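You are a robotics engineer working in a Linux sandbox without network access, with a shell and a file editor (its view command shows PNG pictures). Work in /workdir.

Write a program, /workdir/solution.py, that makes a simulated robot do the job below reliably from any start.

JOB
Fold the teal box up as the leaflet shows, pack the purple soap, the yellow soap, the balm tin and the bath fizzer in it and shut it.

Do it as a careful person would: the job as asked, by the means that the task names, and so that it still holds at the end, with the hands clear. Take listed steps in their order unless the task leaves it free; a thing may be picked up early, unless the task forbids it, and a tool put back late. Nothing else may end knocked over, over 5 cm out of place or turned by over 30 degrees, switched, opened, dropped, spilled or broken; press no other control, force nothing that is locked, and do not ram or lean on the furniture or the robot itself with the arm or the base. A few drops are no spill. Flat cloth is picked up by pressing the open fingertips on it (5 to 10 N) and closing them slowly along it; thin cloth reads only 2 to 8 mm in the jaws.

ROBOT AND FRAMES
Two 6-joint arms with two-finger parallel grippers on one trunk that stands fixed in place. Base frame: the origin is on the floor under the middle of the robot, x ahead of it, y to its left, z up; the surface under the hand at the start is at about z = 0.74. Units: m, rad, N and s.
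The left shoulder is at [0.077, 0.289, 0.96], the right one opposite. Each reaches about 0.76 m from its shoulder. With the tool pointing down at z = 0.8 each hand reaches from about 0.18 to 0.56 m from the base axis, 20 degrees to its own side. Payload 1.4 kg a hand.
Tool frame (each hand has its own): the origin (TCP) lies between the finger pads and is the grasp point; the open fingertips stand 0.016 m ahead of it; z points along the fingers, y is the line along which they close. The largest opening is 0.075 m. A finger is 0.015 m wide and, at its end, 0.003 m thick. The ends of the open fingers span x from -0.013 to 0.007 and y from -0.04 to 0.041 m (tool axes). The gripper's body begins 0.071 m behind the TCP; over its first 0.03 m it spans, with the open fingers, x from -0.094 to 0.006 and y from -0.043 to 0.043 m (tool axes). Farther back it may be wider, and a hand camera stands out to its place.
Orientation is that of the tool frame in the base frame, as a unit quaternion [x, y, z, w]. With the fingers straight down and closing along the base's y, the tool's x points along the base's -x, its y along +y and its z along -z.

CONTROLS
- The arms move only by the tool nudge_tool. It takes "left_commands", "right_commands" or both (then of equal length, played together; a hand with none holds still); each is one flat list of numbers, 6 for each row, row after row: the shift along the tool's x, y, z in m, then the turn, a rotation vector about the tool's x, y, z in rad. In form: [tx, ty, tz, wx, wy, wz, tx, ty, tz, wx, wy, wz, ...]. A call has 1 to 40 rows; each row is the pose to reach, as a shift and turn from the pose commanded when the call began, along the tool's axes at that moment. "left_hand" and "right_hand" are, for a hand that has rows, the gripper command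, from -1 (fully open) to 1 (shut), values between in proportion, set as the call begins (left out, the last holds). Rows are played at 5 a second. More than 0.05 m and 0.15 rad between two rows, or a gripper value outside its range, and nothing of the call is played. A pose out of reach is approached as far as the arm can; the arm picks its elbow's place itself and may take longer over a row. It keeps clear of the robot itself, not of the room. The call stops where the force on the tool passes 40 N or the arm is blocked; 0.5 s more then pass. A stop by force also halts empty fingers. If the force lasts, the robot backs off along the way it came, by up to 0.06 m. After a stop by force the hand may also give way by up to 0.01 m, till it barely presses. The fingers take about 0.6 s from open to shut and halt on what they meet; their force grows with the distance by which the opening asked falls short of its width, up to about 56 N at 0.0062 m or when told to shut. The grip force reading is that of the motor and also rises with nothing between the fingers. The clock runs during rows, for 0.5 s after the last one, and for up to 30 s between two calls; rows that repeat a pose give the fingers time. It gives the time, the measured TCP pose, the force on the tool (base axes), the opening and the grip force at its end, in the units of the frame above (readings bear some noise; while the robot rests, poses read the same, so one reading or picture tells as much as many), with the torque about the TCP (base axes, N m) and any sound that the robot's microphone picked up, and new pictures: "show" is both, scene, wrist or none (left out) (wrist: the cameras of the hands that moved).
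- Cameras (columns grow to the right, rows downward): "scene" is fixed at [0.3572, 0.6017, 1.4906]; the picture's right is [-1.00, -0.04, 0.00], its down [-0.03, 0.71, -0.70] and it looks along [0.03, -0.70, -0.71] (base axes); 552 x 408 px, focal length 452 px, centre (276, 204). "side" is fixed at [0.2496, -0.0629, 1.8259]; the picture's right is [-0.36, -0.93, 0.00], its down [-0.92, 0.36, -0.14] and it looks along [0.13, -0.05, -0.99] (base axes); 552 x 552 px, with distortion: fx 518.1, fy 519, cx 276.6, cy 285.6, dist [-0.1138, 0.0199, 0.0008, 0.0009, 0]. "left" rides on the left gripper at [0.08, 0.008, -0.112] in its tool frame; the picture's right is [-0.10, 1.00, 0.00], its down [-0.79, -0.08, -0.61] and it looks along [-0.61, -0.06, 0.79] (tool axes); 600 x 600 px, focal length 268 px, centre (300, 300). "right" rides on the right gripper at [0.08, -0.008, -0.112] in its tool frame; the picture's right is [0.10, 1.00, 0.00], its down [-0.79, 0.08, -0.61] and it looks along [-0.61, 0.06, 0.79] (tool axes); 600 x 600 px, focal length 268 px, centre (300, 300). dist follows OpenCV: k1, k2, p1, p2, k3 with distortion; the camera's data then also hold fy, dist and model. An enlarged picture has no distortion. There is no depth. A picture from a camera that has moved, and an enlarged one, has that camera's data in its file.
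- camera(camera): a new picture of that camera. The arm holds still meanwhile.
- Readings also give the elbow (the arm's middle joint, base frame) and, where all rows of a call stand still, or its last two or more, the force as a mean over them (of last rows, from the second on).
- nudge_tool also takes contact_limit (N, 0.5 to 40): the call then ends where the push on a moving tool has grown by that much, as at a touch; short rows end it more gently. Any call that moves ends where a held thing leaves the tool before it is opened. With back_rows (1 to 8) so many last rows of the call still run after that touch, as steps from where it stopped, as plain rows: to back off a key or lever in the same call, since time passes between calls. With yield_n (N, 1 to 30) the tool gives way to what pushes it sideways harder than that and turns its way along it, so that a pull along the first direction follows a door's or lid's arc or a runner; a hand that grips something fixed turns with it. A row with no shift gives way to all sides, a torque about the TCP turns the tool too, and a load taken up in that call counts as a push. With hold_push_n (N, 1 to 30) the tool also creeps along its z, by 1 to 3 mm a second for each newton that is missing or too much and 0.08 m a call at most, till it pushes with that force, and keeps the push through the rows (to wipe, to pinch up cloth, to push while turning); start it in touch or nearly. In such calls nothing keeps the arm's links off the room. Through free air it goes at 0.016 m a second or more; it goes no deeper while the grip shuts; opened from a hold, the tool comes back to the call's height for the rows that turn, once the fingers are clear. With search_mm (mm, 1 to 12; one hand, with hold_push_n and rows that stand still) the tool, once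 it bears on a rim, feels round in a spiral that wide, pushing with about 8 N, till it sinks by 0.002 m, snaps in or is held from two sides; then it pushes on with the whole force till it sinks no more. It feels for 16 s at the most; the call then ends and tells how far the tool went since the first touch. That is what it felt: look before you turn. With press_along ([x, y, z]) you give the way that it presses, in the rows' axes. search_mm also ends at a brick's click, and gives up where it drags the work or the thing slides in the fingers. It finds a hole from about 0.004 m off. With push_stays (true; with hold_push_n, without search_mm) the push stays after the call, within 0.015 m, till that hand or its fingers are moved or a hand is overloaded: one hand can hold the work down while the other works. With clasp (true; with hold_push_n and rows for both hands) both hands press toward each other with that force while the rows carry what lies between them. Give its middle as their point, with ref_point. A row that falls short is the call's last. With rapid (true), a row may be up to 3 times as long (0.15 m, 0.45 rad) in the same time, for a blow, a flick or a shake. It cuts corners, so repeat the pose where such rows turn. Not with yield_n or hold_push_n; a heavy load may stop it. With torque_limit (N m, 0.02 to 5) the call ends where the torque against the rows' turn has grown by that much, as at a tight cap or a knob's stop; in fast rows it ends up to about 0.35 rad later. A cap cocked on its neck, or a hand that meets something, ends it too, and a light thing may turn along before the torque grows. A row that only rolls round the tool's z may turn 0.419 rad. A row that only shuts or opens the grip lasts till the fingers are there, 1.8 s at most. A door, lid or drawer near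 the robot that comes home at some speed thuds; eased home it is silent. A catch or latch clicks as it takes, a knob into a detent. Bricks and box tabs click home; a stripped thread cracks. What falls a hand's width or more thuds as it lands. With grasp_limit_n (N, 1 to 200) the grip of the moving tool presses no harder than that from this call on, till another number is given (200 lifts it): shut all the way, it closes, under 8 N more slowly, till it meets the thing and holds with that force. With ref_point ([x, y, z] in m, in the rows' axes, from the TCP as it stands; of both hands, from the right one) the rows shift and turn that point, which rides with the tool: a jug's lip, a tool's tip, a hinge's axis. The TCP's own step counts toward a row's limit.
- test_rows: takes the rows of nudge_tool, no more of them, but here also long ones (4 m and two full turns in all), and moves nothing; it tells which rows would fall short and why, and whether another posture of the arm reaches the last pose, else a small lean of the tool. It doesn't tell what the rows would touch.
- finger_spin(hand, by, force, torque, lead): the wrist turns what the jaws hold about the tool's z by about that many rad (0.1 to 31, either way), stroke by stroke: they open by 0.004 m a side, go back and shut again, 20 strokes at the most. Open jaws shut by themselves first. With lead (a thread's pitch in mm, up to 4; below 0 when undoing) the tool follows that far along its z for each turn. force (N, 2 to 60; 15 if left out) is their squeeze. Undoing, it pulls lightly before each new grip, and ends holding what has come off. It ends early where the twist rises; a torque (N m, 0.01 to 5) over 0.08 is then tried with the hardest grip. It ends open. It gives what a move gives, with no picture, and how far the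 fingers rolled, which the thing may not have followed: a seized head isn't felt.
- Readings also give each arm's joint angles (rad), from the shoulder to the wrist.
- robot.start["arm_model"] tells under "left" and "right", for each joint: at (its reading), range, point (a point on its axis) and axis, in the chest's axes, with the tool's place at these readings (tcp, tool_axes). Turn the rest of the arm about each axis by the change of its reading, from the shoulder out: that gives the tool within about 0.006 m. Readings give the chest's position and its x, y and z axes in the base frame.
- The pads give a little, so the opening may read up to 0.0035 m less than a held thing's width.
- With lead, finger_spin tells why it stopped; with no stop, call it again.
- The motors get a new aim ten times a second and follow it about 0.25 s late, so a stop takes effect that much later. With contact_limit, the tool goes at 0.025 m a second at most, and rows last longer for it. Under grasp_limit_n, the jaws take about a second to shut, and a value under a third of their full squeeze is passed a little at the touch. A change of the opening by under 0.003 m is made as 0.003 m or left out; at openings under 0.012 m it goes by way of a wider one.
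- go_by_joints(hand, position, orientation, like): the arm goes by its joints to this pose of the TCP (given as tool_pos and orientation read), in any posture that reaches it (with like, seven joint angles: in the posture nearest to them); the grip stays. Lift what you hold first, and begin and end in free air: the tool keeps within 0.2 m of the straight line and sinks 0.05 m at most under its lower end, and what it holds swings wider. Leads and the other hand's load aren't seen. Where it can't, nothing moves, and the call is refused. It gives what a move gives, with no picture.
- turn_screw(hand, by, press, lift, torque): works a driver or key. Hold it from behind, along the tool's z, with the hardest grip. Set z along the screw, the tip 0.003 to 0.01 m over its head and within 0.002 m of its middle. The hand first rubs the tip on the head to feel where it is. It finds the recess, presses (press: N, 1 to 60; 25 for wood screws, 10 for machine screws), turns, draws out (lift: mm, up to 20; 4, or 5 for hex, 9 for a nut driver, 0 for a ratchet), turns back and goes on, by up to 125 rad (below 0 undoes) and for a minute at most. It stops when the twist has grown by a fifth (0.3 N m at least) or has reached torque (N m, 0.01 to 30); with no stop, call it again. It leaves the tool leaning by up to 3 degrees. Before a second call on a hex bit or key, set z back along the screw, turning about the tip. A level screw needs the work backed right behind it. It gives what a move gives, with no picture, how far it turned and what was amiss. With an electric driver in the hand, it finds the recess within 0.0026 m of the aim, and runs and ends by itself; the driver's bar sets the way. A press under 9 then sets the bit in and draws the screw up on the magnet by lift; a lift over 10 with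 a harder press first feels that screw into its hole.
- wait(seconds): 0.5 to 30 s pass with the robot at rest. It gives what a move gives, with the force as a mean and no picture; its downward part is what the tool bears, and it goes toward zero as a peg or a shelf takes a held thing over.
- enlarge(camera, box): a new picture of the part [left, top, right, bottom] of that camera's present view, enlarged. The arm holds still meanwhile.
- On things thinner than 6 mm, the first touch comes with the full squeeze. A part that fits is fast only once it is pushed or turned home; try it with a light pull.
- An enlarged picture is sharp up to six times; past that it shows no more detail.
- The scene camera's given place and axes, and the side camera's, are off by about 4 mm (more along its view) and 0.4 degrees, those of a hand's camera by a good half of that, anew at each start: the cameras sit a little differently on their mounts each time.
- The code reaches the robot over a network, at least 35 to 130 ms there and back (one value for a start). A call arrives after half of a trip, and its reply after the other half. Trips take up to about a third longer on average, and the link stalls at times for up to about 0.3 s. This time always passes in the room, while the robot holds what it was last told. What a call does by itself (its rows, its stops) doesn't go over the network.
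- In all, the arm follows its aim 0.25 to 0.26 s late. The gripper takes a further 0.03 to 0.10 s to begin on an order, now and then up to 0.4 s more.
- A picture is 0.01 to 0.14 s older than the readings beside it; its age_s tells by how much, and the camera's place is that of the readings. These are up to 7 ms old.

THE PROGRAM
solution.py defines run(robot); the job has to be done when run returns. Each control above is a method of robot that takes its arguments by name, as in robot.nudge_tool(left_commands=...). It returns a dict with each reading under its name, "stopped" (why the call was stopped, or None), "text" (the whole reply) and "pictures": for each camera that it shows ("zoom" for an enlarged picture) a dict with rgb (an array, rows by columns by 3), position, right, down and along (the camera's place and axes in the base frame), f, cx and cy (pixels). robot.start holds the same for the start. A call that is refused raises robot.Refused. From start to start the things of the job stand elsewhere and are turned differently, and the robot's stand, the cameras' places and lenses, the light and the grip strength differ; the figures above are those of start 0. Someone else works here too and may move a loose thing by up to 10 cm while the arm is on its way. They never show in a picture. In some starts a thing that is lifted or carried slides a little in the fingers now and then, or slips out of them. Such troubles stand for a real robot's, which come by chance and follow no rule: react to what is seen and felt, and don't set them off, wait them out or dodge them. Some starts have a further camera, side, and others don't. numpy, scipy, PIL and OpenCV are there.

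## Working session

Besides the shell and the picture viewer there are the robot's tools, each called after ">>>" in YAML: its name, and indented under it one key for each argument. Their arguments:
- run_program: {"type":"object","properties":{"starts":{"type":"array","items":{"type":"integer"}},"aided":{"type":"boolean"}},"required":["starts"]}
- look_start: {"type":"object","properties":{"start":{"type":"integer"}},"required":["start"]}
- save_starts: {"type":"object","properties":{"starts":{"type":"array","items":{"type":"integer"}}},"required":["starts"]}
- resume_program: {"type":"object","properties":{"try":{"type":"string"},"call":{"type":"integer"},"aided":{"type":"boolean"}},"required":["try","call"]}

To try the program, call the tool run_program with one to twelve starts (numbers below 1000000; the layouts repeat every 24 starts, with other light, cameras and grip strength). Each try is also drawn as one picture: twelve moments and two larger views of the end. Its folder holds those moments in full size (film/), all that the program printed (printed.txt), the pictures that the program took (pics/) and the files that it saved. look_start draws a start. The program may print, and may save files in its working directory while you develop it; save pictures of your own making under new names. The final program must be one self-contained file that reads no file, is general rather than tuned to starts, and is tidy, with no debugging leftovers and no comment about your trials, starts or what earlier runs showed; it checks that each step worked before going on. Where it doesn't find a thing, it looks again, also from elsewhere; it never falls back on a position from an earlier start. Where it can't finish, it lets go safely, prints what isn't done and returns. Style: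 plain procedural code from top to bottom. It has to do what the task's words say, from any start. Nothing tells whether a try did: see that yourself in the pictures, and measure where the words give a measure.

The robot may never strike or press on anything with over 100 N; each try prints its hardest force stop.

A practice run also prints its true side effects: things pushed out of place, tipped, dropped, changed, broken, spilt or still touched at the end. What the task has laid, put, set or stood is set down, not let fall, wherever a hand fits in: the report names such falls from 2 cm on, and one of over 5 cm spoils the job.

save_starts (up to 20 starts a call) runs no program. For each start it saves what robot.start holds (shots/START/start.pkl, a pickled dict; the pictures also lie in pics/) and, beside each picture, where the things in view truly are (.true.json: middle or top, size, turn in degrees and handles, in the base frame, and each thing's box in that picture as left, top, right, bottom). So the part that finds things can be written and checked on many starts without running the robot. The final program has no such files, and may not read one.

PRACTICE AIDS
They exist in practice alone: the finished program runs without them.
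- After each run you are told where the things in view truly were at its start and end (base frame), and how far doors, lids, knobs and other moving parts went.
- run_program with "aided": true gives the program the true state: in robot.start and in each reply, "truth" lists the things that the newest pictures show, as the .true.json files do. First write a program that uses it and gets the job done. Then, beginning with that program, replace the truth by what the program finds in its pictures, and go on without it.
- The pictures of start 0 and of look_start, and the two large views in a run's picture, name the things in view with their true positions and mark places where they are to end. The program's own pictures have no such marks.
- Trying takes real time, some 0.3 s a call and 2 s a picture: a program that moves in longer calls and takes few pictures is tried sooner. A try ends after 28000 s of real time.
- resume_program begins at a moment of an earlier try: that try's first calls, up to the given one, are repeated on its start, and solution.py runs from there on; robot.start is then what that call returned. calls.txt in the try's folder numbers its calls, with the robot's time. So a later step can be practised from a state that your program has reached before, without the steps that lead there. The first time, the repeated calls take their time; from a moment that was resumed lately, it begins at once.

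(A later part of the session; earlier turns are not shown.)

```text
start 204: the program ran to its end; ended at 990 s after 632 calls; force stops 0; side effects: none; picture: runs/177_start204/film.png
truly, at the start (base frame, m): teal box middle [0.4, -0.106, 0.741], turned -92.0 degrees; purple soap middle [0.371, 0.138, 0.751], turned -145.0 degrees; teal box inside top [0.401, -0.106, 0.743], turned -92.0 degrees; yellow soap middle [0.506, -0.304, 0.751], turned 7.0 degrees; balm tin middle [0.455, 0.1, 0.75], turned 163.0 degrees; bath fizzer middle [0.246, -0.308, 0.752], turned 136.0 degrees; teal box right front ear middle [0.296, -0.215, 0.741], turned to -0.0 degrees (shut 90.0, open 0.0); teal box right side middle [0.396, -0.219, 0.741], turned to 0.0 degrees (shut 90.0, open 0.0); teal box left front ear middle [0.303, 0.011, 0.741], turned to -0.0 degrees (shut 90.0, open 0.0); teal box front wall middle [0.301, -0.102, 0.741], turned to -0.0 degrees (shut 90.0, open 0.0); teal box wall top middle [0.277, -0.102, 0.741], turned to -0.0 degrees (shut 90.0, open 0.0); teal box inner wall middle [0.252, -0.101, 0.741], turned to 0.0 degrees (shut 90.0, open 0.0); teal box left side middle [0.403, 0.008, 0.741], turned to 0.0 degrees (shut 90.0, open 0.0); teal box right back ear middle [0.494, -0.221, 0.741], turned to 0.0 degrees (shut 90.0, open 0.0); teal box back wall middle [0.498, -0.109, 0.741], turned to -0.0 degrees (shut 90.0, open 0.0); teal box left back ear middle [0.501, 0.004, 0.741], turned to 0.0 degrees (shut 90.0, open 0.0)
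truly, at the end (base frame, m): teal box middle [0.365, -0.072, 0.741], turned 0.0 degrees; purple soap middle [0.325, -0.035, 0.754], turned 178.0 degrees; teal box inside top [0.365, -0.07, 0.743], turned 0.0 degrees; yellow soap middle [0.325, -0.088, 0.754], turned -1.0 degrees; balm tin middle [0.402, -0.033, 0.753], turned -152.0 degrees; bath fizzer middle [0.403, -0.091, 0.755], turned -153.0 degrees; teal box wall top middle [0.365, -0.145, 0.785], turned to 84.7 degrees (shut 90.0, open 0.0); teal box left front ear middle [0.3, -0.145, 0.763], turned to 89.5 degrees (shut 90.0, open 0.0); teal box lid middle [0.365, -0.065, 0.784], turned to 92.4 degrees (shut 90.0, open 0.0); teal box lid flap middle [0.365, -0.137, 0.766], turned to 87.4 degrees (shut 90.0, open 0.0); teal box left lid wing middle [0.278, -0.068, 0.767], turned to 91.3 degrees (shut 90.0, open 0.0); teal box inner wall middle [0.365, -0.141, 0.764], turned to 94.3 degrees (shut 90.0, open 0.0); teal box front wall middle [0.365, -0.148, 0.763], turned to 89.3 degrees (shut 90.0, open 0.0); teal box left side middle [0.273, -0.071, 0.763], turned to 89.1 degrees (shut 90.0, open 0.0); teal box right front ear middle [0.429, -0.145, 0.763], turned to 89.5 degrees (shut 90.0, open 0.0); teal box left back ear middle [0.297, 0.002, 0.763], turned to 89.4 degrees (shut 90.0, open 0.0)
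truly, parts that move: teal box right front ear turns from 90 (shut) to 0 (open) degrees: -0 at the start, -3.5 to 148.2 on the way, 89.5 at the end; teal box right side turns from 90 (shut) to 0 (open) degrees: 0 at the start, 0 to 136.1 on the way, 89.1 at the end; teal box left front ear turns from 90 (shut) to 0 (open) degrees: -0 at the start, -5.3 to 142 on the way, 89.5 at the end; teal box front wall turns from 90 (shut) to 0 (open) degrees: -0 at the start, -0 to 90.6 on the way, 89.3 at the end; teal box wall top turns from 90 (shut) to 0 (open) degrees: -0 at the start, -0 to 99 on the way, 84.7 at the end; teal box inner wall turns from 90 (shut) to 0 (open) degrees: 0 at the start, 0 to 108.3 on the way, 94.3 at the end; teal box left side turns from 90 (shut) to 0 (open) degrees: 0 at the start, -0.1 to 136.9 on the way, 89.1 at the end; teal box right back ear turns from 90 (shut) to 0 (open) degrees: 0 at the start, -3.5 to 147.6 on the way, 89.4 at the end
The box is folded, packed and shut.

start 205: the program ran to its end; ended at 1038 s after 666 calls; force stops 1, the hardest at 40 N; side effects: none; picture: runs/177_start205/film.png
truly, at the start (base frame, m): teal box middle [0.436, -0.09, 0.741], turned -87.0 degrees; purple soap middle [0.436, 0.165, 0.751], turned -26.0 degrees; teal box inside top [0.438, -0.09, 0.743], turned -87.0 degrees; yellow soap middle [0.437, -0.319, 0.751], turned 88.0 degrees; balm tin middle [0.674, 0.156, 0.75], turned 65.0 degrees; bath fizzer middle [0.377, -0.403, 0.752], turned -91.0 degrees; teal box right front ear middle [0.341, -0.208, 0.741], turned to -0.0 degrees (shut 90.0, open 0.0); teal box right side middle [0.441, -0.204, 0.741], turned to 0.0 degrees (shut 90.0, open 0.0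); teal box front wall middle [0.338, -0.095, 0.741], turned to -0.0 degrees (shut 90.0, open 0.0); teal box wall top middle [0.313, -0.096, 0.741], turned to -0.0 degrees (shut 90.0, open 0.0); teal box inner wall middle [0.288, -0.097, 0.741], turned to 0.0 degrees (shut 90.0, open 0.0); teal box right back ear middle [0.539, -0.199, 0.741], turned to 0.0 degrees (shut 90.0, open 0.0); teal box left front ear middle [0.33, 0.018, 0.741], turned to -0.0 degrees (shut 90.0, open 0.0); teal box back wall middle [0.534, -0.086, 0.741], turned to -0.0 degrees (shut 90.0, open 0.0); teal box left side middle [0.431, 0.023, 0.741], turned to 0.0 degrees (shut 90.0, open 0.0); teal box left back ear middle [0.528, 0.027, 0.741], turned to 0.0 degrees (shut 90.0, open 0.0)
truly, at the end (base frame, m): teal box middle [0.366, -0.072, 0.741], turned -1.0 degrees; purple soap middle [0.328, -0.034, 0.754], turned -3.0 degrees; teal box inside top [0.366, -0.07, 0.743], turned -1.0 degrees; yellow soap middle [0.324, -0.089, 0.754], turned 179.0 degrees; balm tin middle [0.406, -0.035, 0.753], turned 65.0 degrees; bath fizzer middle [0.402, -0.092, 0.755], turned -70.0 degrees; teal box wall top middle [0.365, -0.146, 0.785], turned to 86.3 degrees (shut 90.0, open 0.0); teal box left front ear middle [0.3, -0.145, 0.763], turned to 89.5 degrees (shut 90.0, open 0.0); teal box lid middle [0.366, -0.065, 0.783], turned to 93.8 degrees (shut 90.0, open 0.0); teal box lid flap middle [0.365, -0.137, 0.765], turned to 85.7 degrees (shut 90.0, open 0.0); teal box inner wall middle [0.365, -0.142, 0.764], turned to 92.7 degrees (shut 90.0, open 0.0); teal box front wall middle [0.365, -0.149, 0.763], turned to 89.3 degrees (shut 90.0, open 0.0); teal box left lid wing middle [0.28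, -0.066, 0.767], turned to 91.6 degrees (shut 90.0, open 0.0); teal box left side middle [0.275, -0.071, 0.763], turned to 89.4 degrees (shut 90.0, open 0.0); teal box right front ear middle [0.43, -0.147, 0.763], turned to 89.5 degrees (shut 90.0, open 0.0); teal box left back ear middle [0.3, 0.002, 0.763], turned to 89.3 degrees (shut 90.0, open 0.0)
truly, parts that move: teal box right front ear turns from 90 (shut) to 0 (open) degrees: -0 at the start, -2.9 to 151.1 on the way, 89.5 at the end; teal box right side turns from 90 (shut) to 0 (open) degrees: 0 at the start, 0 to 135.8 on the way, 89.3 at the end; teal box front wall turns from 90 (shut) to 0 (open) degrees: -0 at the start, -0 to 90.6 on the way, 89.3 at the end; teal box wall top turns from 90 (shut) to 0 (open) degrees: -0 at the start, -0 to 101.4 on the way, 86.3 at the end; teal box inner wall turns from 90 (shut) to 0 (open) degrees: 0 at the start, -5.1 to 110.8 on the way, 92.7 at the end; teal box right back ear turns from 90 (shut) to 0 (open) degrees: 0 at the start, -2.9 to 147.2 on the way, 89.3 at the end; teal box left front ear turns from 90 (shut) to 0 (open) degrees: -0 at the start, -5 to 144.2 on the way, 89.5 at the end; teal box back wall turns from 90 (shut) to 0 (open) degrees: -0 at the start, -1 to 90.7 on the way, 87.1 at the end
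The box is folded, packed and shut.

start 206: the program ran to its end; ended at 1017 s after 641 calls; force stops 0; side effects: none; picture: runs/177_start206/film.png
truly, at the start (base frame, m): teal box middle [0.529, 0.013, 0.741], turned 72.0 degrees; purple soap middle [0.451, 0.296, 0.751], turned -144.0 degrees; teal box inside top [0.527, 0.014, 0.743], turned 72.0 degrees; yellow soap middle [0.291, -0.194, 0.751], turned 176.0 degrees; balm tin middle [0.581, 0.203, 0.75], turned -158.0 degrees; bath fizzer middle [0.497, -0.196, 0.752], turned 80.0 degrees; teal box left lid wing middle [0.312, -0.024, 0.741], turned to 0.0 degrees (shut 90.0, open 0.0); teal box left back ear middle [0.401, -0.063, 0.741], turned to 0.0 degrees (shut 90.0, open 0.0); teal box lid middle [0.348, 0.074, 0.741], turned to 0.0 degrees (shut 90.0, open 0.0); teal box left side middle [0.493, -0.094, 0.741], turned to 0.0 degrees (shut 90.0, open 0.0); teal box back wall middle [0.436, 0.044, 0.741], turned to -0.0 degrees (shut 90.0, open 0.0); teal box lid flap middle [0.263, 0.101, 0.741], turned to 0.0 degrees (shut 90.0, open 0.0); teal box right lid wing middle [0.377, 0.173, 0.741], turned to 0.0 degrees (shut 90.0, open 0.0); teal box left front ear middle [0.589, -0.126, 0.741], turned to -0.0 degrees (shut 90.0, open 0.0); teal box right back ear middle [0.472, 0.151, 0.741], turned to 0.0 degrees (shut 90.0, open 0.0); teal box front wall middle [0.622, -0.018, 0.741], turned to -0.0 degrees (shut 90.0, open 0.0)
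truly, at the end (base frame, m): teal box middle [0.367, -0.073, 0.741], turned -2.0 degrees; purple soap middle [0.328, -0.035, 0.754], turned 177.0 degrees; teal box inside top [0.367, -0.071, 0.743], turned -2.0 degrees; yellow soap middle [0.324, -0.088, 0.754], turned 178.0 degrees; balm tin middle [0.407, -0.033, 0.753], turned -149.0 degrees; bath fizzer middle [0.401, -0.093, 0.755], turned 4.0 degrees; teal box wall top middle [0.365, -0.146, 0.785], turned to 83.9 degrees (shut 90.0, open 0.0); teal box left front ear middle [0.3, -0.144, 0.763], turned to 89.5 degrees (shut 90.0, open 0.0); teal box lid middle [0.367, -0.066, 0.784], turned to 93.3 degrees (shut 90.0, open 0.0); teal box lid flap middle [0.365, -0.138, 0.766], turned to 86.2 degrees (shut 90.0, open 0.0); teal box left lid wing middle [0.281, -0.066, 0.768], turned to 91.7 degrees (shut 90.0, open 0.0); teal box inner wall middle [0.365, -0.143, 0.764], turned to 95.1 degrees (shut 90.0, open 0.0); teal box front wall middle [0.365, -0.15, 0.763], turned to 89.3 degrees (shut 90.0, open 0.0); teal box left side middle [0.275, -0.07, 0.763], turned to 89.2 degrees (shut 90.0, open 0.0); teal box right front ear middle [0.429, -0.148, 0.763], turned to 89.5 degrees (shut 90.0, open 0.0); teal box left back ear middle [0.302, 0.003, 0.763], turned to 89.3 degrees (shut 90.0, open 0.0)
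truly, parts that move: teal box left lid wing turns from 90 (shut) to 0 (open) degrees: 0 at the start, 0 to 155.8 on the way, 91.7 at the end; teal box left back ear turns from 90 (shut) to 0 (open) degrees: 0 at the start, -3.8 to 148.1 on the way, 89.3 at the end; teal box lid turns from 90 (shut) to 0 (open) degrees: 0 at the start, 0 to 93.3 on the way, 93.3 at the end; teal box left side turns from 90 (shut) to 0 (open) degrees: 0 at the start, 0 to 136.2 on the way, 89.2 at the end; teal box back wall turns from 90 (shut) to 0 (open) degrees: -0 at the start, -1 to 90.7 on the way, 87.1 at the end; teal box lid flap turns from 90 (shut) to 0 (open) degrees: 0 at the start, -20.1 to 103.5 on the way, 86.2 at the end; teal box right lid wing turns from 90 (shut) to 0 (open) degrees: 0 at the start, -0.1 to 154.1 on the way, 91.6 at the end; teal box left front ear turns from 90 (shut) to 0 (open) degrees: -0 at the start, -3.9 to 143.8 on the way, 89.5 at the end
The box is folded, packed and shut.

start 207: the program ran to its end; ended at 953 s after 617 calls; force stops 0; side effects: none; picture: runs/177_start207/film.png
truly, at the start (base frame, m): teal box middle [0.306, -0.084, 0.741], turned -82.0 degrees; purple soap middle [0.371, 0.194, 0.751], turned -121.0 degrees; teal box inside top [0.307, -0.084, 0.743], turned -82.0 degrees; yellow soap middle [0.324, -0.295, 0.751], turned 60.0 degrees; balm tin middle [0.416, 0.28, 0.75], turned 32.0 degrees; bath fizzer middle [0.266, -0.441, 0.752], turned 140.0 degrees; teal box left side middle [0.289, 0.028, 0.741], turned to 0.0 degrees (shut 90.0, open 0.0); teal box left back ear middle [0.386, 0.042, 0.741], turned to 0.0 degrees (shut 90.0, open 0.0); teal box left front ear middle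 [0.19, 0.013, 0.741], turned to -0.0 degrees (shut 90.0, open 0.0); teal box left lid wing middle [0.482, 0.046, 0.741], turned to 0.0 degrees (shut 90.0, open 0.0); teal box back wall middle [0.403, -0.07, 0.741], turned to -0.0 degrees (shut 90.0, open 0.0); teal box right side middle [0.322, -0.196, 0.741], turned to 0.0 degrees (shut 90.0, open 0.0); teal box right front ear middle [0.223, -0.211, 0.741], turned to -0.0 degrees (shut 90.0, open 0.0); teal box front wall middle [0.208, -0.099, 0.741], turned to -0.0 degrees (shut 90.0, open 0.0); teal box wall top middle [0.184, -0.102, 0.741], turned to -0.0 degrees (shut 90.0, open 0.0); teal box lid middle [0.495, -0.056, 0.741], turned to 0.0 degrees (shut 90.0, open 0.0)
truly, at the end (base frame, m): teal box middle [0.367, -0.072, 0.741], turned -1.0 degrees; purple soap middle [0.326, -0.034, 0.754], turned 177.0 degrees; teal box inside top [0.367, -0.07, 0.743], turned -1.0 degrees; yellow soap middle [0.324, -0.087, 0.754], turned -2.0 degrees; balm tin middle [0.407, -0.033, 0.753], turned 40.0 degrees; bath fizzer middle [0.403, -0.09, 0.755], turned 176.0 degrees; teal box wall top middle [0.365, -0.145, 0.785], turned to 82.8 degrees (shut 90.0, open 0.0); teal box lid middle [0.367, -0.065, 0.783], turned to 94.1 degrees (shut 90.0, open 0.0); teal box inner wall middle [0.365, -0.142, 0.764], turned to 96.2 degrees (shut 90.0, open 0.0); teal box lid flap middle [0.365, -0.137, 0.764], turned to 85.5 degrees (shut 90.0, open 0.0); teal box front wall middle [0.365, -0.149, 0.763], turned to 89.3 degrees (shut 90.0, open 0.0); teal box left lid wing middle [0.28, -0.065, 0.767], turned to 90.5 degrees (shut 90.0, open 0.0); teal box left side middle [0.275, -0.07, 0.763], turned to 89.3 degrees (shut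 90.0, open 0.0); teal box right front ear middle [0.429, -0.147, 0.763], turned to 89.5 degrees (shut 90.0, open 0.0); teal box left back ear middle [0.301, 0.003, 0.763], turned to 89.4 degrees (shut 90.0, open 0.0); teal box back wall middle [0.368, 0.006, 0.763], turned to 87.2 degrees (shut 90.0, open 0.0)
truly, parts that move: teal box left side turns from 90 (shut) to 0 (open) degrees: 0 at the start, 0 to 136.9 on the way, 89.3 at the end; teal box left back ear turns from 90 (shut) to 0 (open) degrees: 0 at the start, -5.3 to 147.7 on the way, 89.4 at the end; teal box left front ear turns from 90 (shut) to 0 (open) degrees: -0 at the start, -5.3 to 145.9 on the way, 89.5 at the end; teal box left lid wing turns from 90 (shut) to 0 (open) degrees: 0 at the start, 0 to 151.4 on the way, 90.5 at the end; teal box back wall turns from 90 (shut) to 0 (open) degrees: -0 at the start, -1 to 90.6 on the way, 87.2 at the end; teal box right side turns from 90 (shut) to 0 (open) degrees: 0 at the start, 0 to 135.1 on the way, 89.3 at the end; teal box right front ear turns from 90 (shut) to 0 (open) degrees: -0 at the start, -1.7 to 152.4 on the way, 89.5 at the end; teal box front wall turns from 90 (shut) to 0 (open) degrees: -0 at the start, -0 to 90.6 on the way, 89.3 at the end
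The box is folded, packed and shut.

start 208: the program ran to its end; ended at 958 s after 607 calls; force stops 0; side effects: none; picture: runs/177_start208/film.png
truly, at the start (base frame, m): teal box middle [0.45, -0.14, 0.741], turned -100.0 degrees; purple soap middle [0.57, 0.192, 0.751], turned 80.0 degrees; teal box inside top [0.452, -0.14, 0.743], turned -100.0 degrees; yellow soap middle [0.459, -0.355, 0.751], turned -158.0 degrees; balm tin middle [0.474, 0.092, 0.75], turned -99.0 degrees; bath fizzer middle [0.45, -0.506, 0.752], turned 76.0 degrees; teal box right front ear middle [0.331, -0.233, 0.741], turned to -0.0 degrees (shut 90.0, open 0.0); teal box right side middle [0.43, -0.251, 0.741], turned to 0.0 degrees (shut 90.0, open 0.0); teal box right back ear middle [0.526, -0.268, 0.741], turned to 0.0 degrees (shut 90.0, open 0.0); teal box front wall middle [0.353, -0.122, 0.741], turned to -0.0 degrees (shut 90.0, open 0.0); teal box wall top middle [0.329, -0.118, 0.741], turned to -0.0 degrees (shut 90.0, open 0.0); teal box inner wall middle [0.305, -0.114, 0.741], turned to 0.0 degrees (shut 90.0, open 0.0); teal box back wall middle [0.547, -0.157, 0.741], turned to -0.0 degrees (shut 90.0, open 0.0); teal box right lid wing middle [0.623, -0.275, 0.741], turned to 0.0 degrees (shut 90.0, open 0.0); teal box left front ear middle [0.371, -0.011, 0.741], turned to -0.0 degrees (shut 90.0, open 0.0); teal box lid middle [0.638, -0.173, 0.741], turned to 0.0 degrees (shut 90.0, open 0.0)
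truly, at the end (base frame, m): teal box middle [0.366, -0.074, 0.741], turned -1.0 degrees; purple soap middle [0.327, -0.036, 0.754], turned 178.0 degrees; teal box inside top [0.366, -0.072, 0.743], turned -1.0 degrees; balm tin middle [0.402, -0.036, 0.753], turned -96.0 degrees; bath fizzer middle [0.404, -0.094, 0.755], turned 170.0 degrees; teal box wall top middle [0.365, -0.147, 0.785], turned to 85.2 degrees (shut 90.0, open 0.0); teal box left front ear middle [0.3, -0.147, 0.763], turned to 89.5 degrees (shut 90.0, open 0.0); teal box lid middle [0.366, -0.067, 0.783], turned to 94.2 degrees (shut 90.0, open 0.0); teal box lid flap middle [0.365, -0.139, 0.764], turned to 85.4 degrees (shut 90.0, open 0.0); teal box inner wall middle [0.365, -0.144, 0.764], turned to 93.8 degrees (shut 90.0, open 0.0); teal box left lid wing middle [0.279, -0.068, 0.766], turned to 91.0 degrees (shut 90.0, open 0.0); teal box front wall middle [0.365, -0.151, 0.763], turned to 89.3 degrees (shut 90.0, open 0.0); teal box left side middle [0.274, -0.073, 0.763], turned to 89.4 degrees (shut 90.0, open 0.0); teal box right front ear middle [0.43, -0.148, 0.763], turned to 89.5 degrees (shut 90.0, open 0.0); teal box left back ear middle [0.299, 0.0, 0.763], turned to 89.3 degrees (shut 90.0, open 0.0); teal box back wall middle [0.366, 0.004, 0.763], turned to 87.2 degrees (shut 90.0, open 0.0)
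truly, parts that move: teal box right front ear turns from 90 (shut) to 0 (open) degrees: -0 at the start, -2.3 to 155.4 on the way, 89.5 at the end; teal box right side turns from 90 (shut) to 0 (open) degrees: 0 at the start, 0 to 135.5 on the way, 89.4 at the end; teal box right back ear turns from 90 (shut) to 0 (open) degrees: 0 at the start, -2.2 to 149.1 on the way, 89.3 at the end; teal box front wall turns from 90 (shut) to 0 (open) degrees: -0 at the start, -0 to 91.5 on the way, 89.3 at the end; teal box wall top turns from 90 (shut) to 0 (open) degrees: -0 at the start, -0 to 99 on the way, 85.2 at the end; teal box inner wall turns from 90 (shut) to 0 (open) degrees: 0 at the start, 0 to 109.8 on the way, 93.8 at the end; teal box back wall turns from 90 (shut) to 0 (open) degrees: -0 at the start, -1.1 to 90.7 on the way, 87.2 at the end; teal box right lid wing turns from 90 (shut) to 0 (open) degrees: 0 at the start, 0 to 153.2 on the way, 91.5 at the end
The box is folded, packed and shut.

start 209: the program ran to its end; ended at 985 s after 647 calls; force stops 1, the hardest at 40 N; side effects: none; picture: runs/177_start209/film.png
truly, at the start (base frame, m): teal box middle [0.331, -0.127, 0.741], turned -67.0 degrees; purple soap middle [0.245, 0.113, 0.751], turned -143.0 degrees; teal box inside top [0.333, -0.127, 0.743], turned -67.0 degrees; yellow soap middle [0.316, -0.412, 0.751], turned -83.0 degrees; balm tin middle [0.395, 0.201, 0.75], turned -34.0 degrees; bath fizzer middle [0.465, -0.37, 0.752], turned -128.0 degrees; teal box left side middle [0.287, -0.023, 0.741], turned to 0.0 degrees (shut 90.0, open 0.0); teal box left back ear middle [0.377, 0.015, 0.741], turned to 0.0 degrees (shut 90.0, open 0.0); teal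 box left front ear middle [0.195, -0.062, 0.741], turned to -0.0 degrees (shut 90.0, open 0.0); teal box right front ear middle [0.283, -0.27, 0.741], turned to -0.0 degrees (shut 90.0, open 0.0); teal box back wall middle [0.422, -0.089, 0.741], turned to -0.0 degrees (shut 90.0, open 0.0); teal box front wall middle [0.241, -0.166, 0.741], turned to -0.0 degrees (shut 90.0, open 0.0); teal box wall top middle [0.218, -0.175, 0.741], turned to -0.0 degrees (shut 90.0, open 0.0); teal box left lid wing middle [0.47, 0.043, 0.741], turned to 0.0 degrees (shut 90.0, open 0.0); teal box right side middle [0.375, -0.231, 0.741], turned to 0.0 degrees (shut 90.0, open 0.0); teal box inner wall middle [0.195, -0.185, 0.741], turned to -0.0 degrees (shut 90.0, open 0.0)
truly, at the end (base frame, m): teal box middle [0.363, -0.074, 0.741], turned -1.0 degrees; purple soap middle [0.326, -0.038, 0.754], turned 178.0 degrees; teal box inside top [0.363, -0.073, 0.743], turned -1.0 degrees; yellow soap middle [0.322, -0.09, 0.754], turned -1.0 degrees; balm tin middle [0.404, -0.037, 0.753], turned -19.0 degrees; bath fizzer middle [0.399, -0.095, 0.755], turned -40.0 degrees; teal box wall top middle [0.362, -0.148, 0.785], turned to 83.6 degrees (shut 90.0, open 0.0); teal box left front ear middle [0.298, -0.147, 0.763], turned to 89.5 degrees (shut 90.0, open 0.0); teal box lid middle [0.364, -0.068, 0.784], turned to 92.1 degrees (shut 90.0, open 0.0); teal box lid flap middle [0.363, -0.14, 0.767], turned to 87.6 degrees (shut 90.0, open 0.0); teal box left lid wing middle [0.277, -0.07, 0.768], turned to 91.6 degrees (shut 90.0, open 0.0); teal box inner wall middle [0.363, -0.144, 0.764], turned to 95.4 degrees (shut 90.0, open 0.0); teal box front wall middle [0.362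, -0.151, 0.763], turned to 89.3 degrees (shut 90.0, open 0.0); teal box left side middle [0.272, -0.073, 0.763], turned to 89.1 degrees (shut 90.0, open 0.0); teal box right front ear middle [0.427, -0.149, 0.763], turned to 89.5 degrees (shut 90.0, open 0.0); teal box left back ear middle [0.297, 0.0, 0.763], turned to 89.4 degrees (shut 90.0, open 0.0)
truly, parts that move: teal box left side turns from 90 (shut) to 0 (open) degrees: 0 at the start, 0 to 136.8 on the way, 89.1 at the end; teal box left back ear turns from 90 (shut) to 0 (open) degrees: 0 at the start, -4.9 to 148.3 on the way, 89.4 at the end; teal box left front ear turns from 90 (shut) to 0 (open) degrees: -0 at the start, -5 to 143.2 on the way, 89.5 at the end; teal box right front ear turns from 90 (shut) to 0 (open) degrees: -0 at the start, -3.8 to 153 on the way, 89.5 at the end; teal box back wall turns from 90 (shut) to 0 (open) degrees: -0 at the start, -1.1 to 90.7 on the way, 88.2 at the end; teal box front wall turns from 90 (shut) to 0 (open) degrees: -0 at the start, -0 to 90.6 on the way, 89.3 at the end; teal box wall top turns from 90 (shut) to 0 (open) degrees: -0 at the start, -0 to 100 on the way, 83.6 at the end; teal box left lid wing turns from 90 (shut) to 0 (open) degrees: 0 at the start, 0 to 155.9 on the way, 91.6 at the end
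The box is folded, packed and shut.
```

```bash
cd /workdir && cat dev/sheet.py; for s in 200 202 203 208; do ls runs/177_start$s/pics/*.png | tail -12 | tr '\n' ' '; echo; done; ls runs/177_start200/film; grep -n -i "stop\|force" runs/177_start205/calls.txt runs/177_start209/calls.txt | head; grep -n go_by runs/177_start205/calls.txt runs/177_start209/calls.txt; for s in $(seq 198 209); do echo $s $(grep -c go_by runs/177_start$s/calls.txt); done
```

```text
import sys,cv2,numpy as np
# sheet.py out cols size gain files...
out,cols,size,gain=sys.argv[1],int(sys.argv[2]),int(sys.argv[3]),float(sys.argv[4]); fs=sys.argv[5:]
ims=[]
for f in fs:
    im=cv2.imread(f); h,w=im.shape[:2]; im=cv2.resize(im,(size,int(size*h/w)),interpolation=cv2.INTER_AREA)
    im=(255*(im/255.)**(1/gain)).astype(np.uint8)
    cv2.putText(im,f.split('/')[-1][:-4],(4,14),0,0.5,(0,255,255),1); ims.append(im)
H=max(i.shape[0] for i in ims); rows=(len(ims)+cols-1)//cols
W=np.zeros((rows*H,cols*size,3),np.uint8)
for i,im in enumerate(ims): W[i//cols*H:i//cols*H+im.shape[0],i%cols*size:(i%cols+1)*size]=im
cv2.imwrite(out,W)
runs/177_start200/pics/593_right.png runs/177_start200/pics/595_left.png runs/177_start200/pics/596_right.png runs/177_start200/pics/607_right.png runs/177_start200/pics/629_left.png runs/177_start200/pics/630_right.png runs/177_start200/pics/632_left.png runs/177_start200/pics/633_right.png runs/177_start200/pics/645_left.png runs/177_start200/pics/646_right.png runs/177_start200/pics/648_left.png runs/177_start200/pics/649_right.png 
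runs/177_start202/pics/601_right.png runs/177_start202/pics/603_left.png runs/177_start202/pics/604_right.png runs/177_start202/pics/615_right.png runs/177_start202/pics/638_left.png runs/177_start202/pics/639_right.png runs/177_start202/pics/641_left.png runs/177_start202/pics/642_right.png runs/177_start202/pics/654_left.png runs/177_start202/pics/655_right.png runs/177_start202/pics/657_left.png runs/177_start202/pics/658_right.png 
runs/177_start203/pics/614_right.png runs/177_start203/pics/616_left.png runs/177_start203/pics/617_right.png runs/177_start203/pics/628_right.png runs/177_start203/pics/650_left.png runs/177_start203/pics/651_right.png runs/177_start203/pics/653_left.png runs/177_start203/pics/654_right.png runs/177_start203/pics/665_left.png runs/177_start203/pics/666_right.png runs/177_start203/pics/669_left.png runs/177_start203/pics/670_right.png 
runs/177_start208/pics/606_right.png runs/177_start208/pics/608_left.png runs/177_start208/pics/609_right.png runs/177_start208/pics/621_right.png runs/177_start208/pics/643_left.png runs/177_start208/pics/644_right.png runs/177_start208/pics/646_left.png runs/177_start208/pics/647_right.png runs/177_start208/pics/658_left.png runs/177_start208/pics/659_right.png runs/177_start208/pics/661_left.png runs/177_start208/pics/662_right.png 
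00_0s.png
01_43s.png
02_79s.png
03_116s.png
04_167s.png
05_241s.png
06_306s.png
07_426s.png
08_586s.png
09_727s.png
10_872s.png
11_972s.png
runs/177_start205/calls.txt:49:49 59.0 s go_by_joints
runs/177_start205/calls.txt:50:50 59.8 s go_by_joints
runs/177_start205/calls.txt:59:59 72.8 s go_by_joints
runs/177_start205/calls.txt:60:60 73.5 s go_by_joints
runs/177_start205/calls.txt:101:101 131.6 s go_by_joints
runs/177_start205/calls.txt:102:102 132.4 s go_by_joints
runs/177_start205/calls.txt:187:187 232.5 s go_by_joints
runs/177_start205/calls.txt:188:188 233.2 s go_by_joints
runs/177_start205/calls.txt:288:288 438.1 s go_by_joints
runs/177_start205/calls.txt:289:289 438.9 s go_by_joints
runs/177_start209/calls.txt:154:154 184.7 s go_by_joints
runs/177_start209/calls.txt:155:155 185.4 s go_by_joints
198 6
199 0
200 0
201 2
202 0
203 2
204 4
205 10
206 0
207 0
208 0
209 2
```

View /workdir/runs/177_start200/film.png

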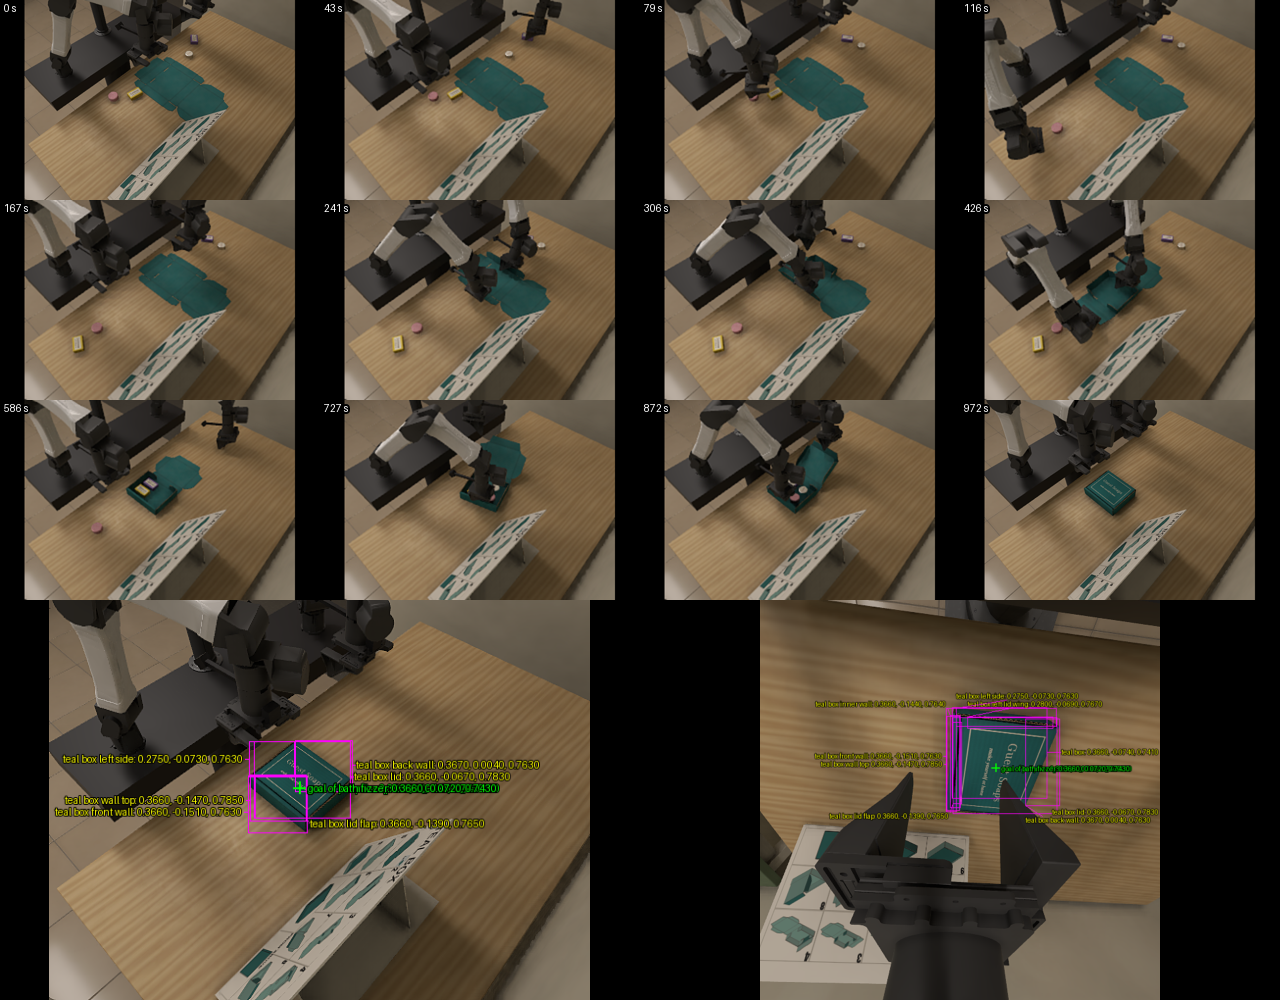

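```bash
cd /workdir && cat > dev/inside.py <<'EOF'
import sys,glob,cv2,numpy as np
ims=[]
for d in sorted(glob.glob('/workdir/runs/%s_start*'%sys.argv[1])):
    fs=sorted(glob.glob(d+'/pics/*_right.png'))
    lone=[i for i,f in enumerate(fs) if not glob.glob(d+'/pics/%03d_left.png'%(int(f.split('/')[-1][:3])-1))]
    f=fs[lone[-1]-1]
    im=cv2.imread(f)[60:380,200:560]; im=(255*(im/255.)**(1/1.4)).astype(np.uint8)
    cv2.putText(im,d.split('start')[-1]+' '+f.split('/')[-1][:3],(4,16),0,0.55,(0,255,255),1); ims.append(im)
while len(ims)%4: ims.append(0*ims[0])
cv2.imwrite('/workdir/pics/inside_%s.png'%sys.argv[1],np.vstack([np.hstack(ims[i:i+4]) for i in range(0,len(ims),4)]))
EOF
python3 dev/inside.py 177
```

```text
(no output)
```

View /workdir/pics/inside_177.png

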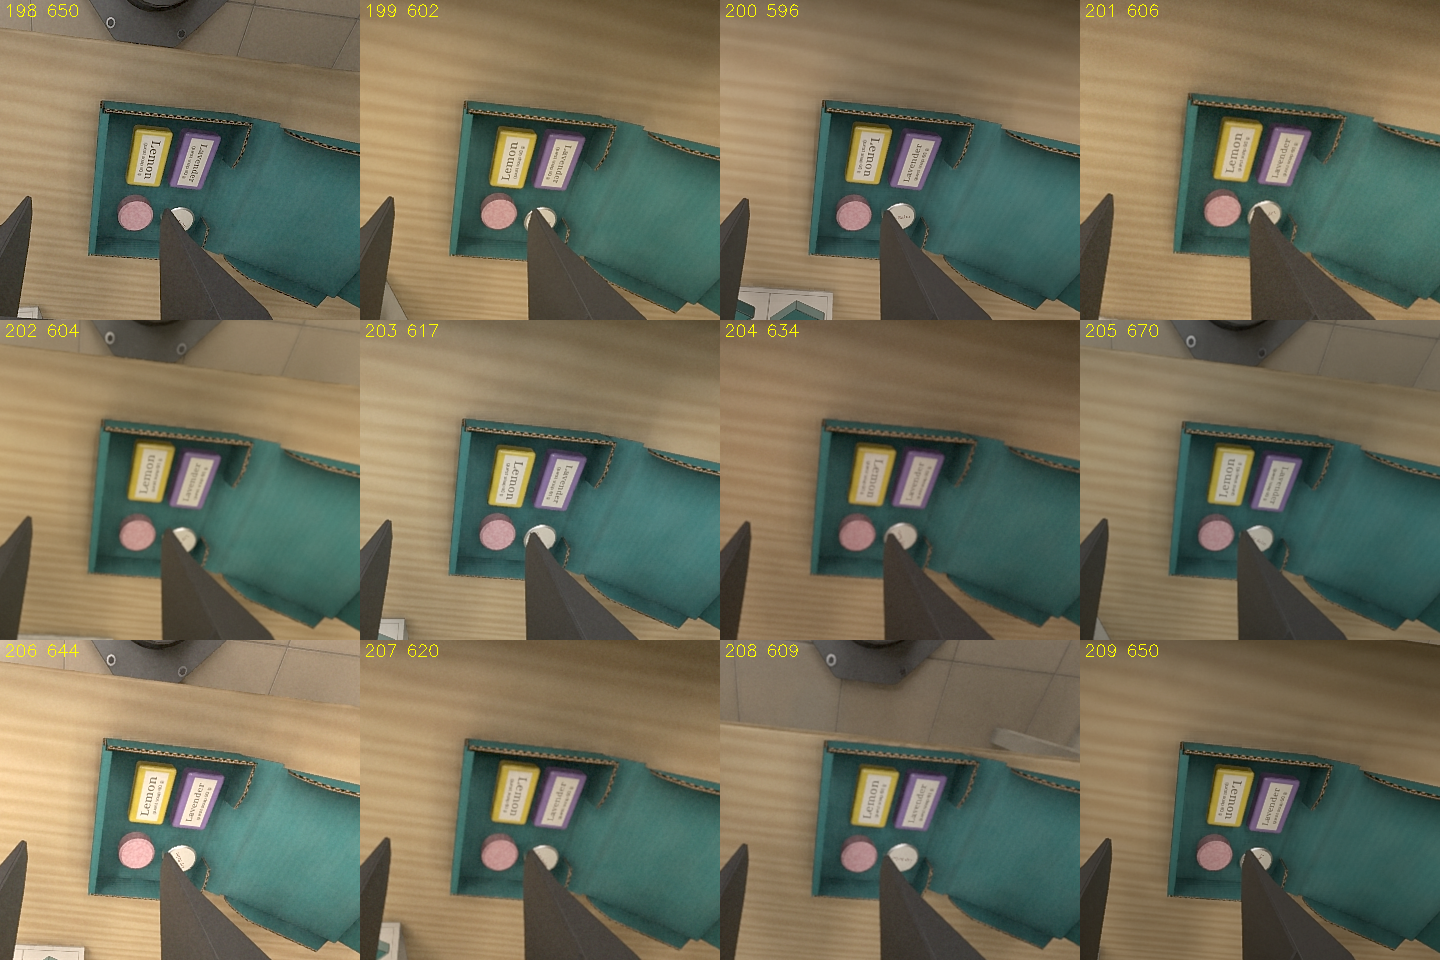

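>>> run_program:
  starts: [210,211,212,213,214,215,216,217,218,219,220,221]

```text
start 210: the program ran to its end; ended at 973 s after 597 calls; force stops 0; side effects: none; picture: runs/178_start210/film.png
truly, at the start (base frame, m): teal box middle [0.351, 0.087, 0.741], turned -81.0 degrees; purple soap middle [0.411, 0.443, 0.751], turned -5.0 degrees; teal box inside top [0.352, 0.087, 0.743], turned -81.0 degrees; yellow soap middle [0.31, -0.097, 0.751], turned -9.0 degrees; balm tin middle [0.385, 0.37, 0.75], turned 179.0 degrees; bath fizzer middle [0.446, -0.19, 0.752], turned 85.0 degrees; teal box right front ear middle [0.27, -0.041, 0.741], turned to -0.0 degrees (shut 90.0, open 0.0); teal box left side middle [0.332, 0.198, 0.741], turned to 0.0 degrees (shut 90.0, open 0.0); teal box left back ear middle [0.428, 0.214, 0.741], turned to 0.0 degrees (shut 90.0, open 0.0); teal box right side middle [0.369, -0.025, 0.741], turned to 0.0 degrees (shut 90.0, open 0.0); teal box front wall middle [0.254, 0.071, 0.741], turned to -0.0 degrees (shut 90.0, open 0.0); teal box wall top middle [0.229, 0.067, 0.741], turned to -0.0 degrees (shut 90.0, open 0.0); teal box inner wall middle [0.205, 0.063, 0.741], turned to 0.0 degrees (shut 90.0, open 0.0); teal box left front ear middle [0.233, 0.182, 0.741], turned to -0.0 degrees (shut 90.0, open 0.0); teal box left lid wing middle [0.525, 0.221, 0.741], turned to 0.0 degrees (shut 90.0, open 0.0); teal box back wall middle [0.448, 0.103, 0.741], turned to -0.0 degrees (shut 90.0, open 0.0)
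truly, at the end (base frame, m): teal box middle [0.366, -0.074, 0.741], turned 0.0 degrees; purple soap middle [0.324, -0.037, 0.754], turned -2.0 degrees; teal box inside top [0.366, -0.072, 0.743], turned 0.0 degrees; balm tin middle [0.405, -0.033, 0.753], turned 150.0 degrees; bath fizzer middle [0.404, -0.092, 0.755], turned 22.0 degrees; teal box wall top middle [0.365, -0.148, 0.785], turned to 85.1 degrees (shut 90.0, open 0.0); teal box left front ear middle [0.3, -0.147, 0.763], turned to 89.5 degrees (shut 90.0, open 0.0); teal box lid middle [0.366, -0.067, 0.784], turned to 93.5 degrees (shut 90.0, open 0.0); teal box lid flap middle [0.365, -0.139, 0.766], turned to 86.0 degrees (shut 90.0, open 0.0); teal box left lid wing middle [0.279, -0.069, 0.767], turned to 91.2 degrees (shut 90.0, open 0.0); teal box inner wall middle [0.365, -0.144, 0.764], turned to 93.9 degrees (shut 90.0, open 0.0); teal box front wall middle [0.365, -0.151, 0.763], turned to 89.3 degrees (shut 90.0, open 0.0); teal box left side middle [0.274, -0.074, 0.763], turned to 89.2 degrees (shut 90.0, open 0.0); teal box right front ear middle [0.43, -0.148, 0.763], turned to 89.5 degrees (shut 90.0, open 0.0); teal box left back ear middle [0.299, 0.0, 0.763], turned to 89.3 degrees (shut 90.0, open 0.0); teal box back wall middle [0.366, 0.004, 0.763], turned to 87.1 degrees (shut 90.0, open 0.0)
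truly, parts that move: teal box right front ear turns from 90 (shut) to 0 (open) degrees: -0 at the start, -2.8 to 150.3 on the way, 89.5 at the end; teal box left side turns from 90 (shut) to 0 (open) degrees: 0 at the start, 0 to 136.1 on the way, 89.2 at the end; teal box left back ear turns from 90 (shut) to 0 (open) degrees: 0 at the start, -3.5 to 148 on the way, 89.3 at the end; teal box right side turns from 90 (shut) to 0 (open) degrees: 0 at the start, 0 to 135.7 on the way, 89.2 at the end; teal box front wall turns from 90 (shut) to 0 (open) degrees: -0 at the start, -0 to 90.6 on the way, 89.3 at the end; teal box wall top turns from 90 (shut) to 0 (open) degrees: -0 at the start, -0 to 98.5 on the way, 85.1 at the end; teal box inner wall turns from 90 (shut) to 0 (open) degrees: 0 at the start, 0 to 109 on the way, 93.9 at the end; teal box left front ear turns from 90 (shut) to 0 (open) degrees: -0 at the start, -3.6 to 142.9 on the way, 89.5 at the end
The box is folded, packed and shut.

start 211: the program ran to its end; ended at 944 s after 607 calls; force stops 0; side effects: none; picture: runs/178_start211/film.png
truly, at the start (base frame, m): teal box middle [0.441, 0.034, 0.741], turned -71.0 degrees; purple soap middle [0.308, 0.28, 0.751], turned -89.0 degrees; teal box inside top [0.442, 0.035, 0.743], turned -71.0 degrees; yellow soap middle [0.349, -0.216, 0.751], turned 142.0 degrees; balm tin middle [0.487, 0.28, 0.75], turned 23.0 degrees; bath fizzer middle [0.456, -0.193, 0.752], turned 118.0 degrees; teal box left side middle [0.404, 0.141, 0.741], turned to 0.0 degrees (shut 90.0, open 0.0); teal box right front ear middle [0.383, -0.105, 0.741], turned to -0.0 degrees (shut 90.0, open 0.0); teal box left front ear middle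 [0.309, 0.109, 0.741], turned to -0.0 degrees (shut 90.0, open 0.0); teal box inner wall middle [0.301, -0.014, 0.741], turned to 0.0 degrees (shut 90.0, open 0.0); teal box wall top middle [0.324, -0.006, 0.741], turned to -0.0 degrees (shut 90.0, open 0.0); teal box front wall middle [0.348, 0.002, 0.741], turned to -0.0 degrees (shut 90.0, open 0.0); teal box left back ear middle [0.497, 0.173, 0.741], turned to 0.0 degrees (shut 90.0, open 0.0); teal box right side middle [0.478, -0.073, 0.741], turned to 0.0 degrees (shut 90.0, open 0.0); teal box back wall middle [0.534, 0.066, 0.741], turned to -0.0 degrees (shut 90.0, open 0.0); teal box left lid wing middle [0.591, 0.195, 0.741], turned to 0.0 degrees (shut 90.0, open 0.0)
truly, at the end (base frame, m): teal box middle [0.366, -0.073, 0.741], turned -1.0 degrees; purple soap middle [0.326, -0.036, 0.754], turned -2.0 degrees; teal box inside top [0.366, -0.071, 0.743], turned -1.0 degrees; yellow soap middle [0.323, -0.09, 0.754], turned 178.0 degrees; balm tin middle [0.407, -0.035, 0.753], turned 31.0 degrees; bath fizzer middle [0.404, -0.094, 0.755], turned 35.0 degrees; teal box wall top middle [0.365, -0.147, 0.785], turned to 85.5 degrees (shut 90.0, open 0.0); teal box left front ear middle [0.301, -0.145, 0.763], turned to 89.5 degrees (shut 90.0, open 0.0); teal box lid middle [0.366, -0.066, 0.784], turned to 93.4 degrees (shut 90.0, open 0.0); teal box lid flap middle [0.365, -0.138, 0.766], turned to 86.0 degrees (shut 90.0, open 0.0); teal box left lid wing middle [0.28, -0.067, 0.767], turned to 91.8 degrees (shut 90.0, open 0.0); teal box inner wall middle [0.365, -0.143, 0.764], turned to 93.5 degrees (shut 90.0, open 0.0); teal box front wall middle [0.365, -0.15, 0.763], turned to 89.3 degrees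 (shut 90.0, open 0.0); teal box left side middle [0.275, -0.072, 0.763], turned to 89.5 degrees (shut 90.0, open 0.0); teal box left back ear middle [0.3, 0.001, 0.763], turned to 89.3 degrees (shut 90.0, open 0.0); teal box back wall middle [0.367, 0.005, 0.763], turned to 87.1 degrees (shut 90.0, open 0.0)
truly, parts that move: teal box left side turns from 90 (shut) to 0 (open) degrees: 0 at the start, -0.1 to 136.3 on the way, 89.5 at the end; teal box right front ear turns from 90 (shut) to 0 (open) degrees: -0 at the start, -3 to 149.5 on the way, 89.5 at the end; teal box left front ear turns from 90 (shut) to 0 (open) degrees: -0 at the start, -4.1 to 145.2 on the way, 89.5 at the end; teal box inner wall turns from 90 (shut) to 0 (open) degrees: 0 at the start, 0 to 110.5 on the way, 93.5 at the end; teal box wall top turns from 90 (shut) to 0 (open) degrees: -0 at the start, -0 to 99.6 on the way, 85.5 at the end; teal box front wall turns from 90 (shut) to 0 (open) degrees: -0 at the start, -0 to 90.6 on the way, 89.3 at the end; teal box left back ear turns from 90 (shut) to 0 (open) degrees: 0 at the start, -4.1 to 146.6 on the way, 89.3 at the end; teal box right side turns from 90 (shut) to 0 (open) degrees: 0 at the start, 0 to 135.8 on the way, 89.5 at the end
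The box is folded, packed and shut.

start 212: the program ran to its end; ended at 951 s after 604 calls; force stops 0; side effects: none; picture: runs/178_start212/film.png
truly, at the start (base frame, m): teal box middle [0.357, -0.078, 0.741], turned -95.0 degrees; purple soap middle [0.263, 0.134, 0.751], turned 87.0 degrees; teal box inside top [0.359, -0.078, 0.743], turned -95.0 degrees; yellow soap middle [0.457, -0.253, 0.751], turned -81.0 degrees; balm tin middle [0.486, 0.136, 0.75], turned -172.0 degrees; bath fizzer middle [0.549, -0.286, 0.752], turned -144.0 degrees; teal box right side middle [0.347, -0.19, 0.741], turned to 0.0 degrees (shut 90.0, open 0.0); teal box left front ear middle [0.266, 0.044, 0.741], turned to -0.0 degrees (shut 90.0, open 0.0); teal box left side middle [0.366, 0.035, 0.741], turned to 0.0 degrees (shut 90.0, open 0.0); teal box right front ear middle [0.247, -0.182, 0.741], turned to -0.0 degrees (shut 90.0, open 0.0); teal box right back ear middle [0.445, -0.198, 0.741], turned to 0.0 degrees (shut 90.0, open 0.0); teal box left back ear middle [0.464, 0.027, 0.741], turned to 0.0 degrees (shut 90.0, open 0.0); teal box front wall middle [0.259, -0.069, 0.741], turned to -0.0 degrees (shut 90.0, open 0.0); teal box wall top middle [0.234, -0.067, 0.741], turned to -0.0 degrees (shut 90.0, open 0.0); teal box inner wall middle [0.21, -0.065, 0.741], turned to 0.0 degrees (shut 90.0, open 0.0); teal box back wall middle [0.455, -0.086, 0.741], turned to -0.0 degrees (shut 90.0, open 0.0)
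truly, at the end (base frame, m): teal box middle [0.366, -0.072, 0.741], turned -1.0 degrees; purple soap middle [0.324, -0.034, 0.754], turned 177.0 degrees; teal box inside top [0.366, -0.07, 0.743], turned -1.0 degrees; balm tin middle [0.406, -0.033, 0.753], turned -159.0 degrees; bath fizzer middle [0.403, -0.092, 0.755], turned 141.0 degrees; teal box wall top middle [0.365, -0.145, 0.785], turned to 84.6 degrees (shut 90.0, open 0.0); teal box left front ear middle [0.3, -0.144, 0.763], turned to 89.5 degrees (shut 90.0, open 0.0); teal box lid middle [0.366, -0.065, 0.784], turned to 92.7 degrees (shut 90.0, open 0.0); teal box lid flap middle [0.365, -0.137, 0.766], turned to 87.0 degrees (shut 90.0, open 0.0); teal box left lid wing middle [0.279, -0.066, 0.768], turned to 91.3 degrees (shut 90.0, open 0.0); teal box inner wall middle [0.365, -0.141, 0.764], turned to 94.4 degrees (shut 90.0, open 0.0); teal box front wall middle [0.365, -0.148, 0.763], turned to 89.3 degrees (shut 90.0, open 0.0); teal box left side middle [0.274, -0.07, 0.763], turned to 89.1 degrees (shut 90.0, open 0.0); teal box right front ear middle [0.429, -0.146, 0.763], turned to 89.5 degrees (shut 90.0, open 0.0); teal box left back ear middle [0.299, 0.003, 0.763], turned to 89.4 degrees (shut 90.0, open 0.0); teal box back wall middle [0.367, 0.006, 0.763], turned to 87.8 degrees (shut 90.0, open 0.0)
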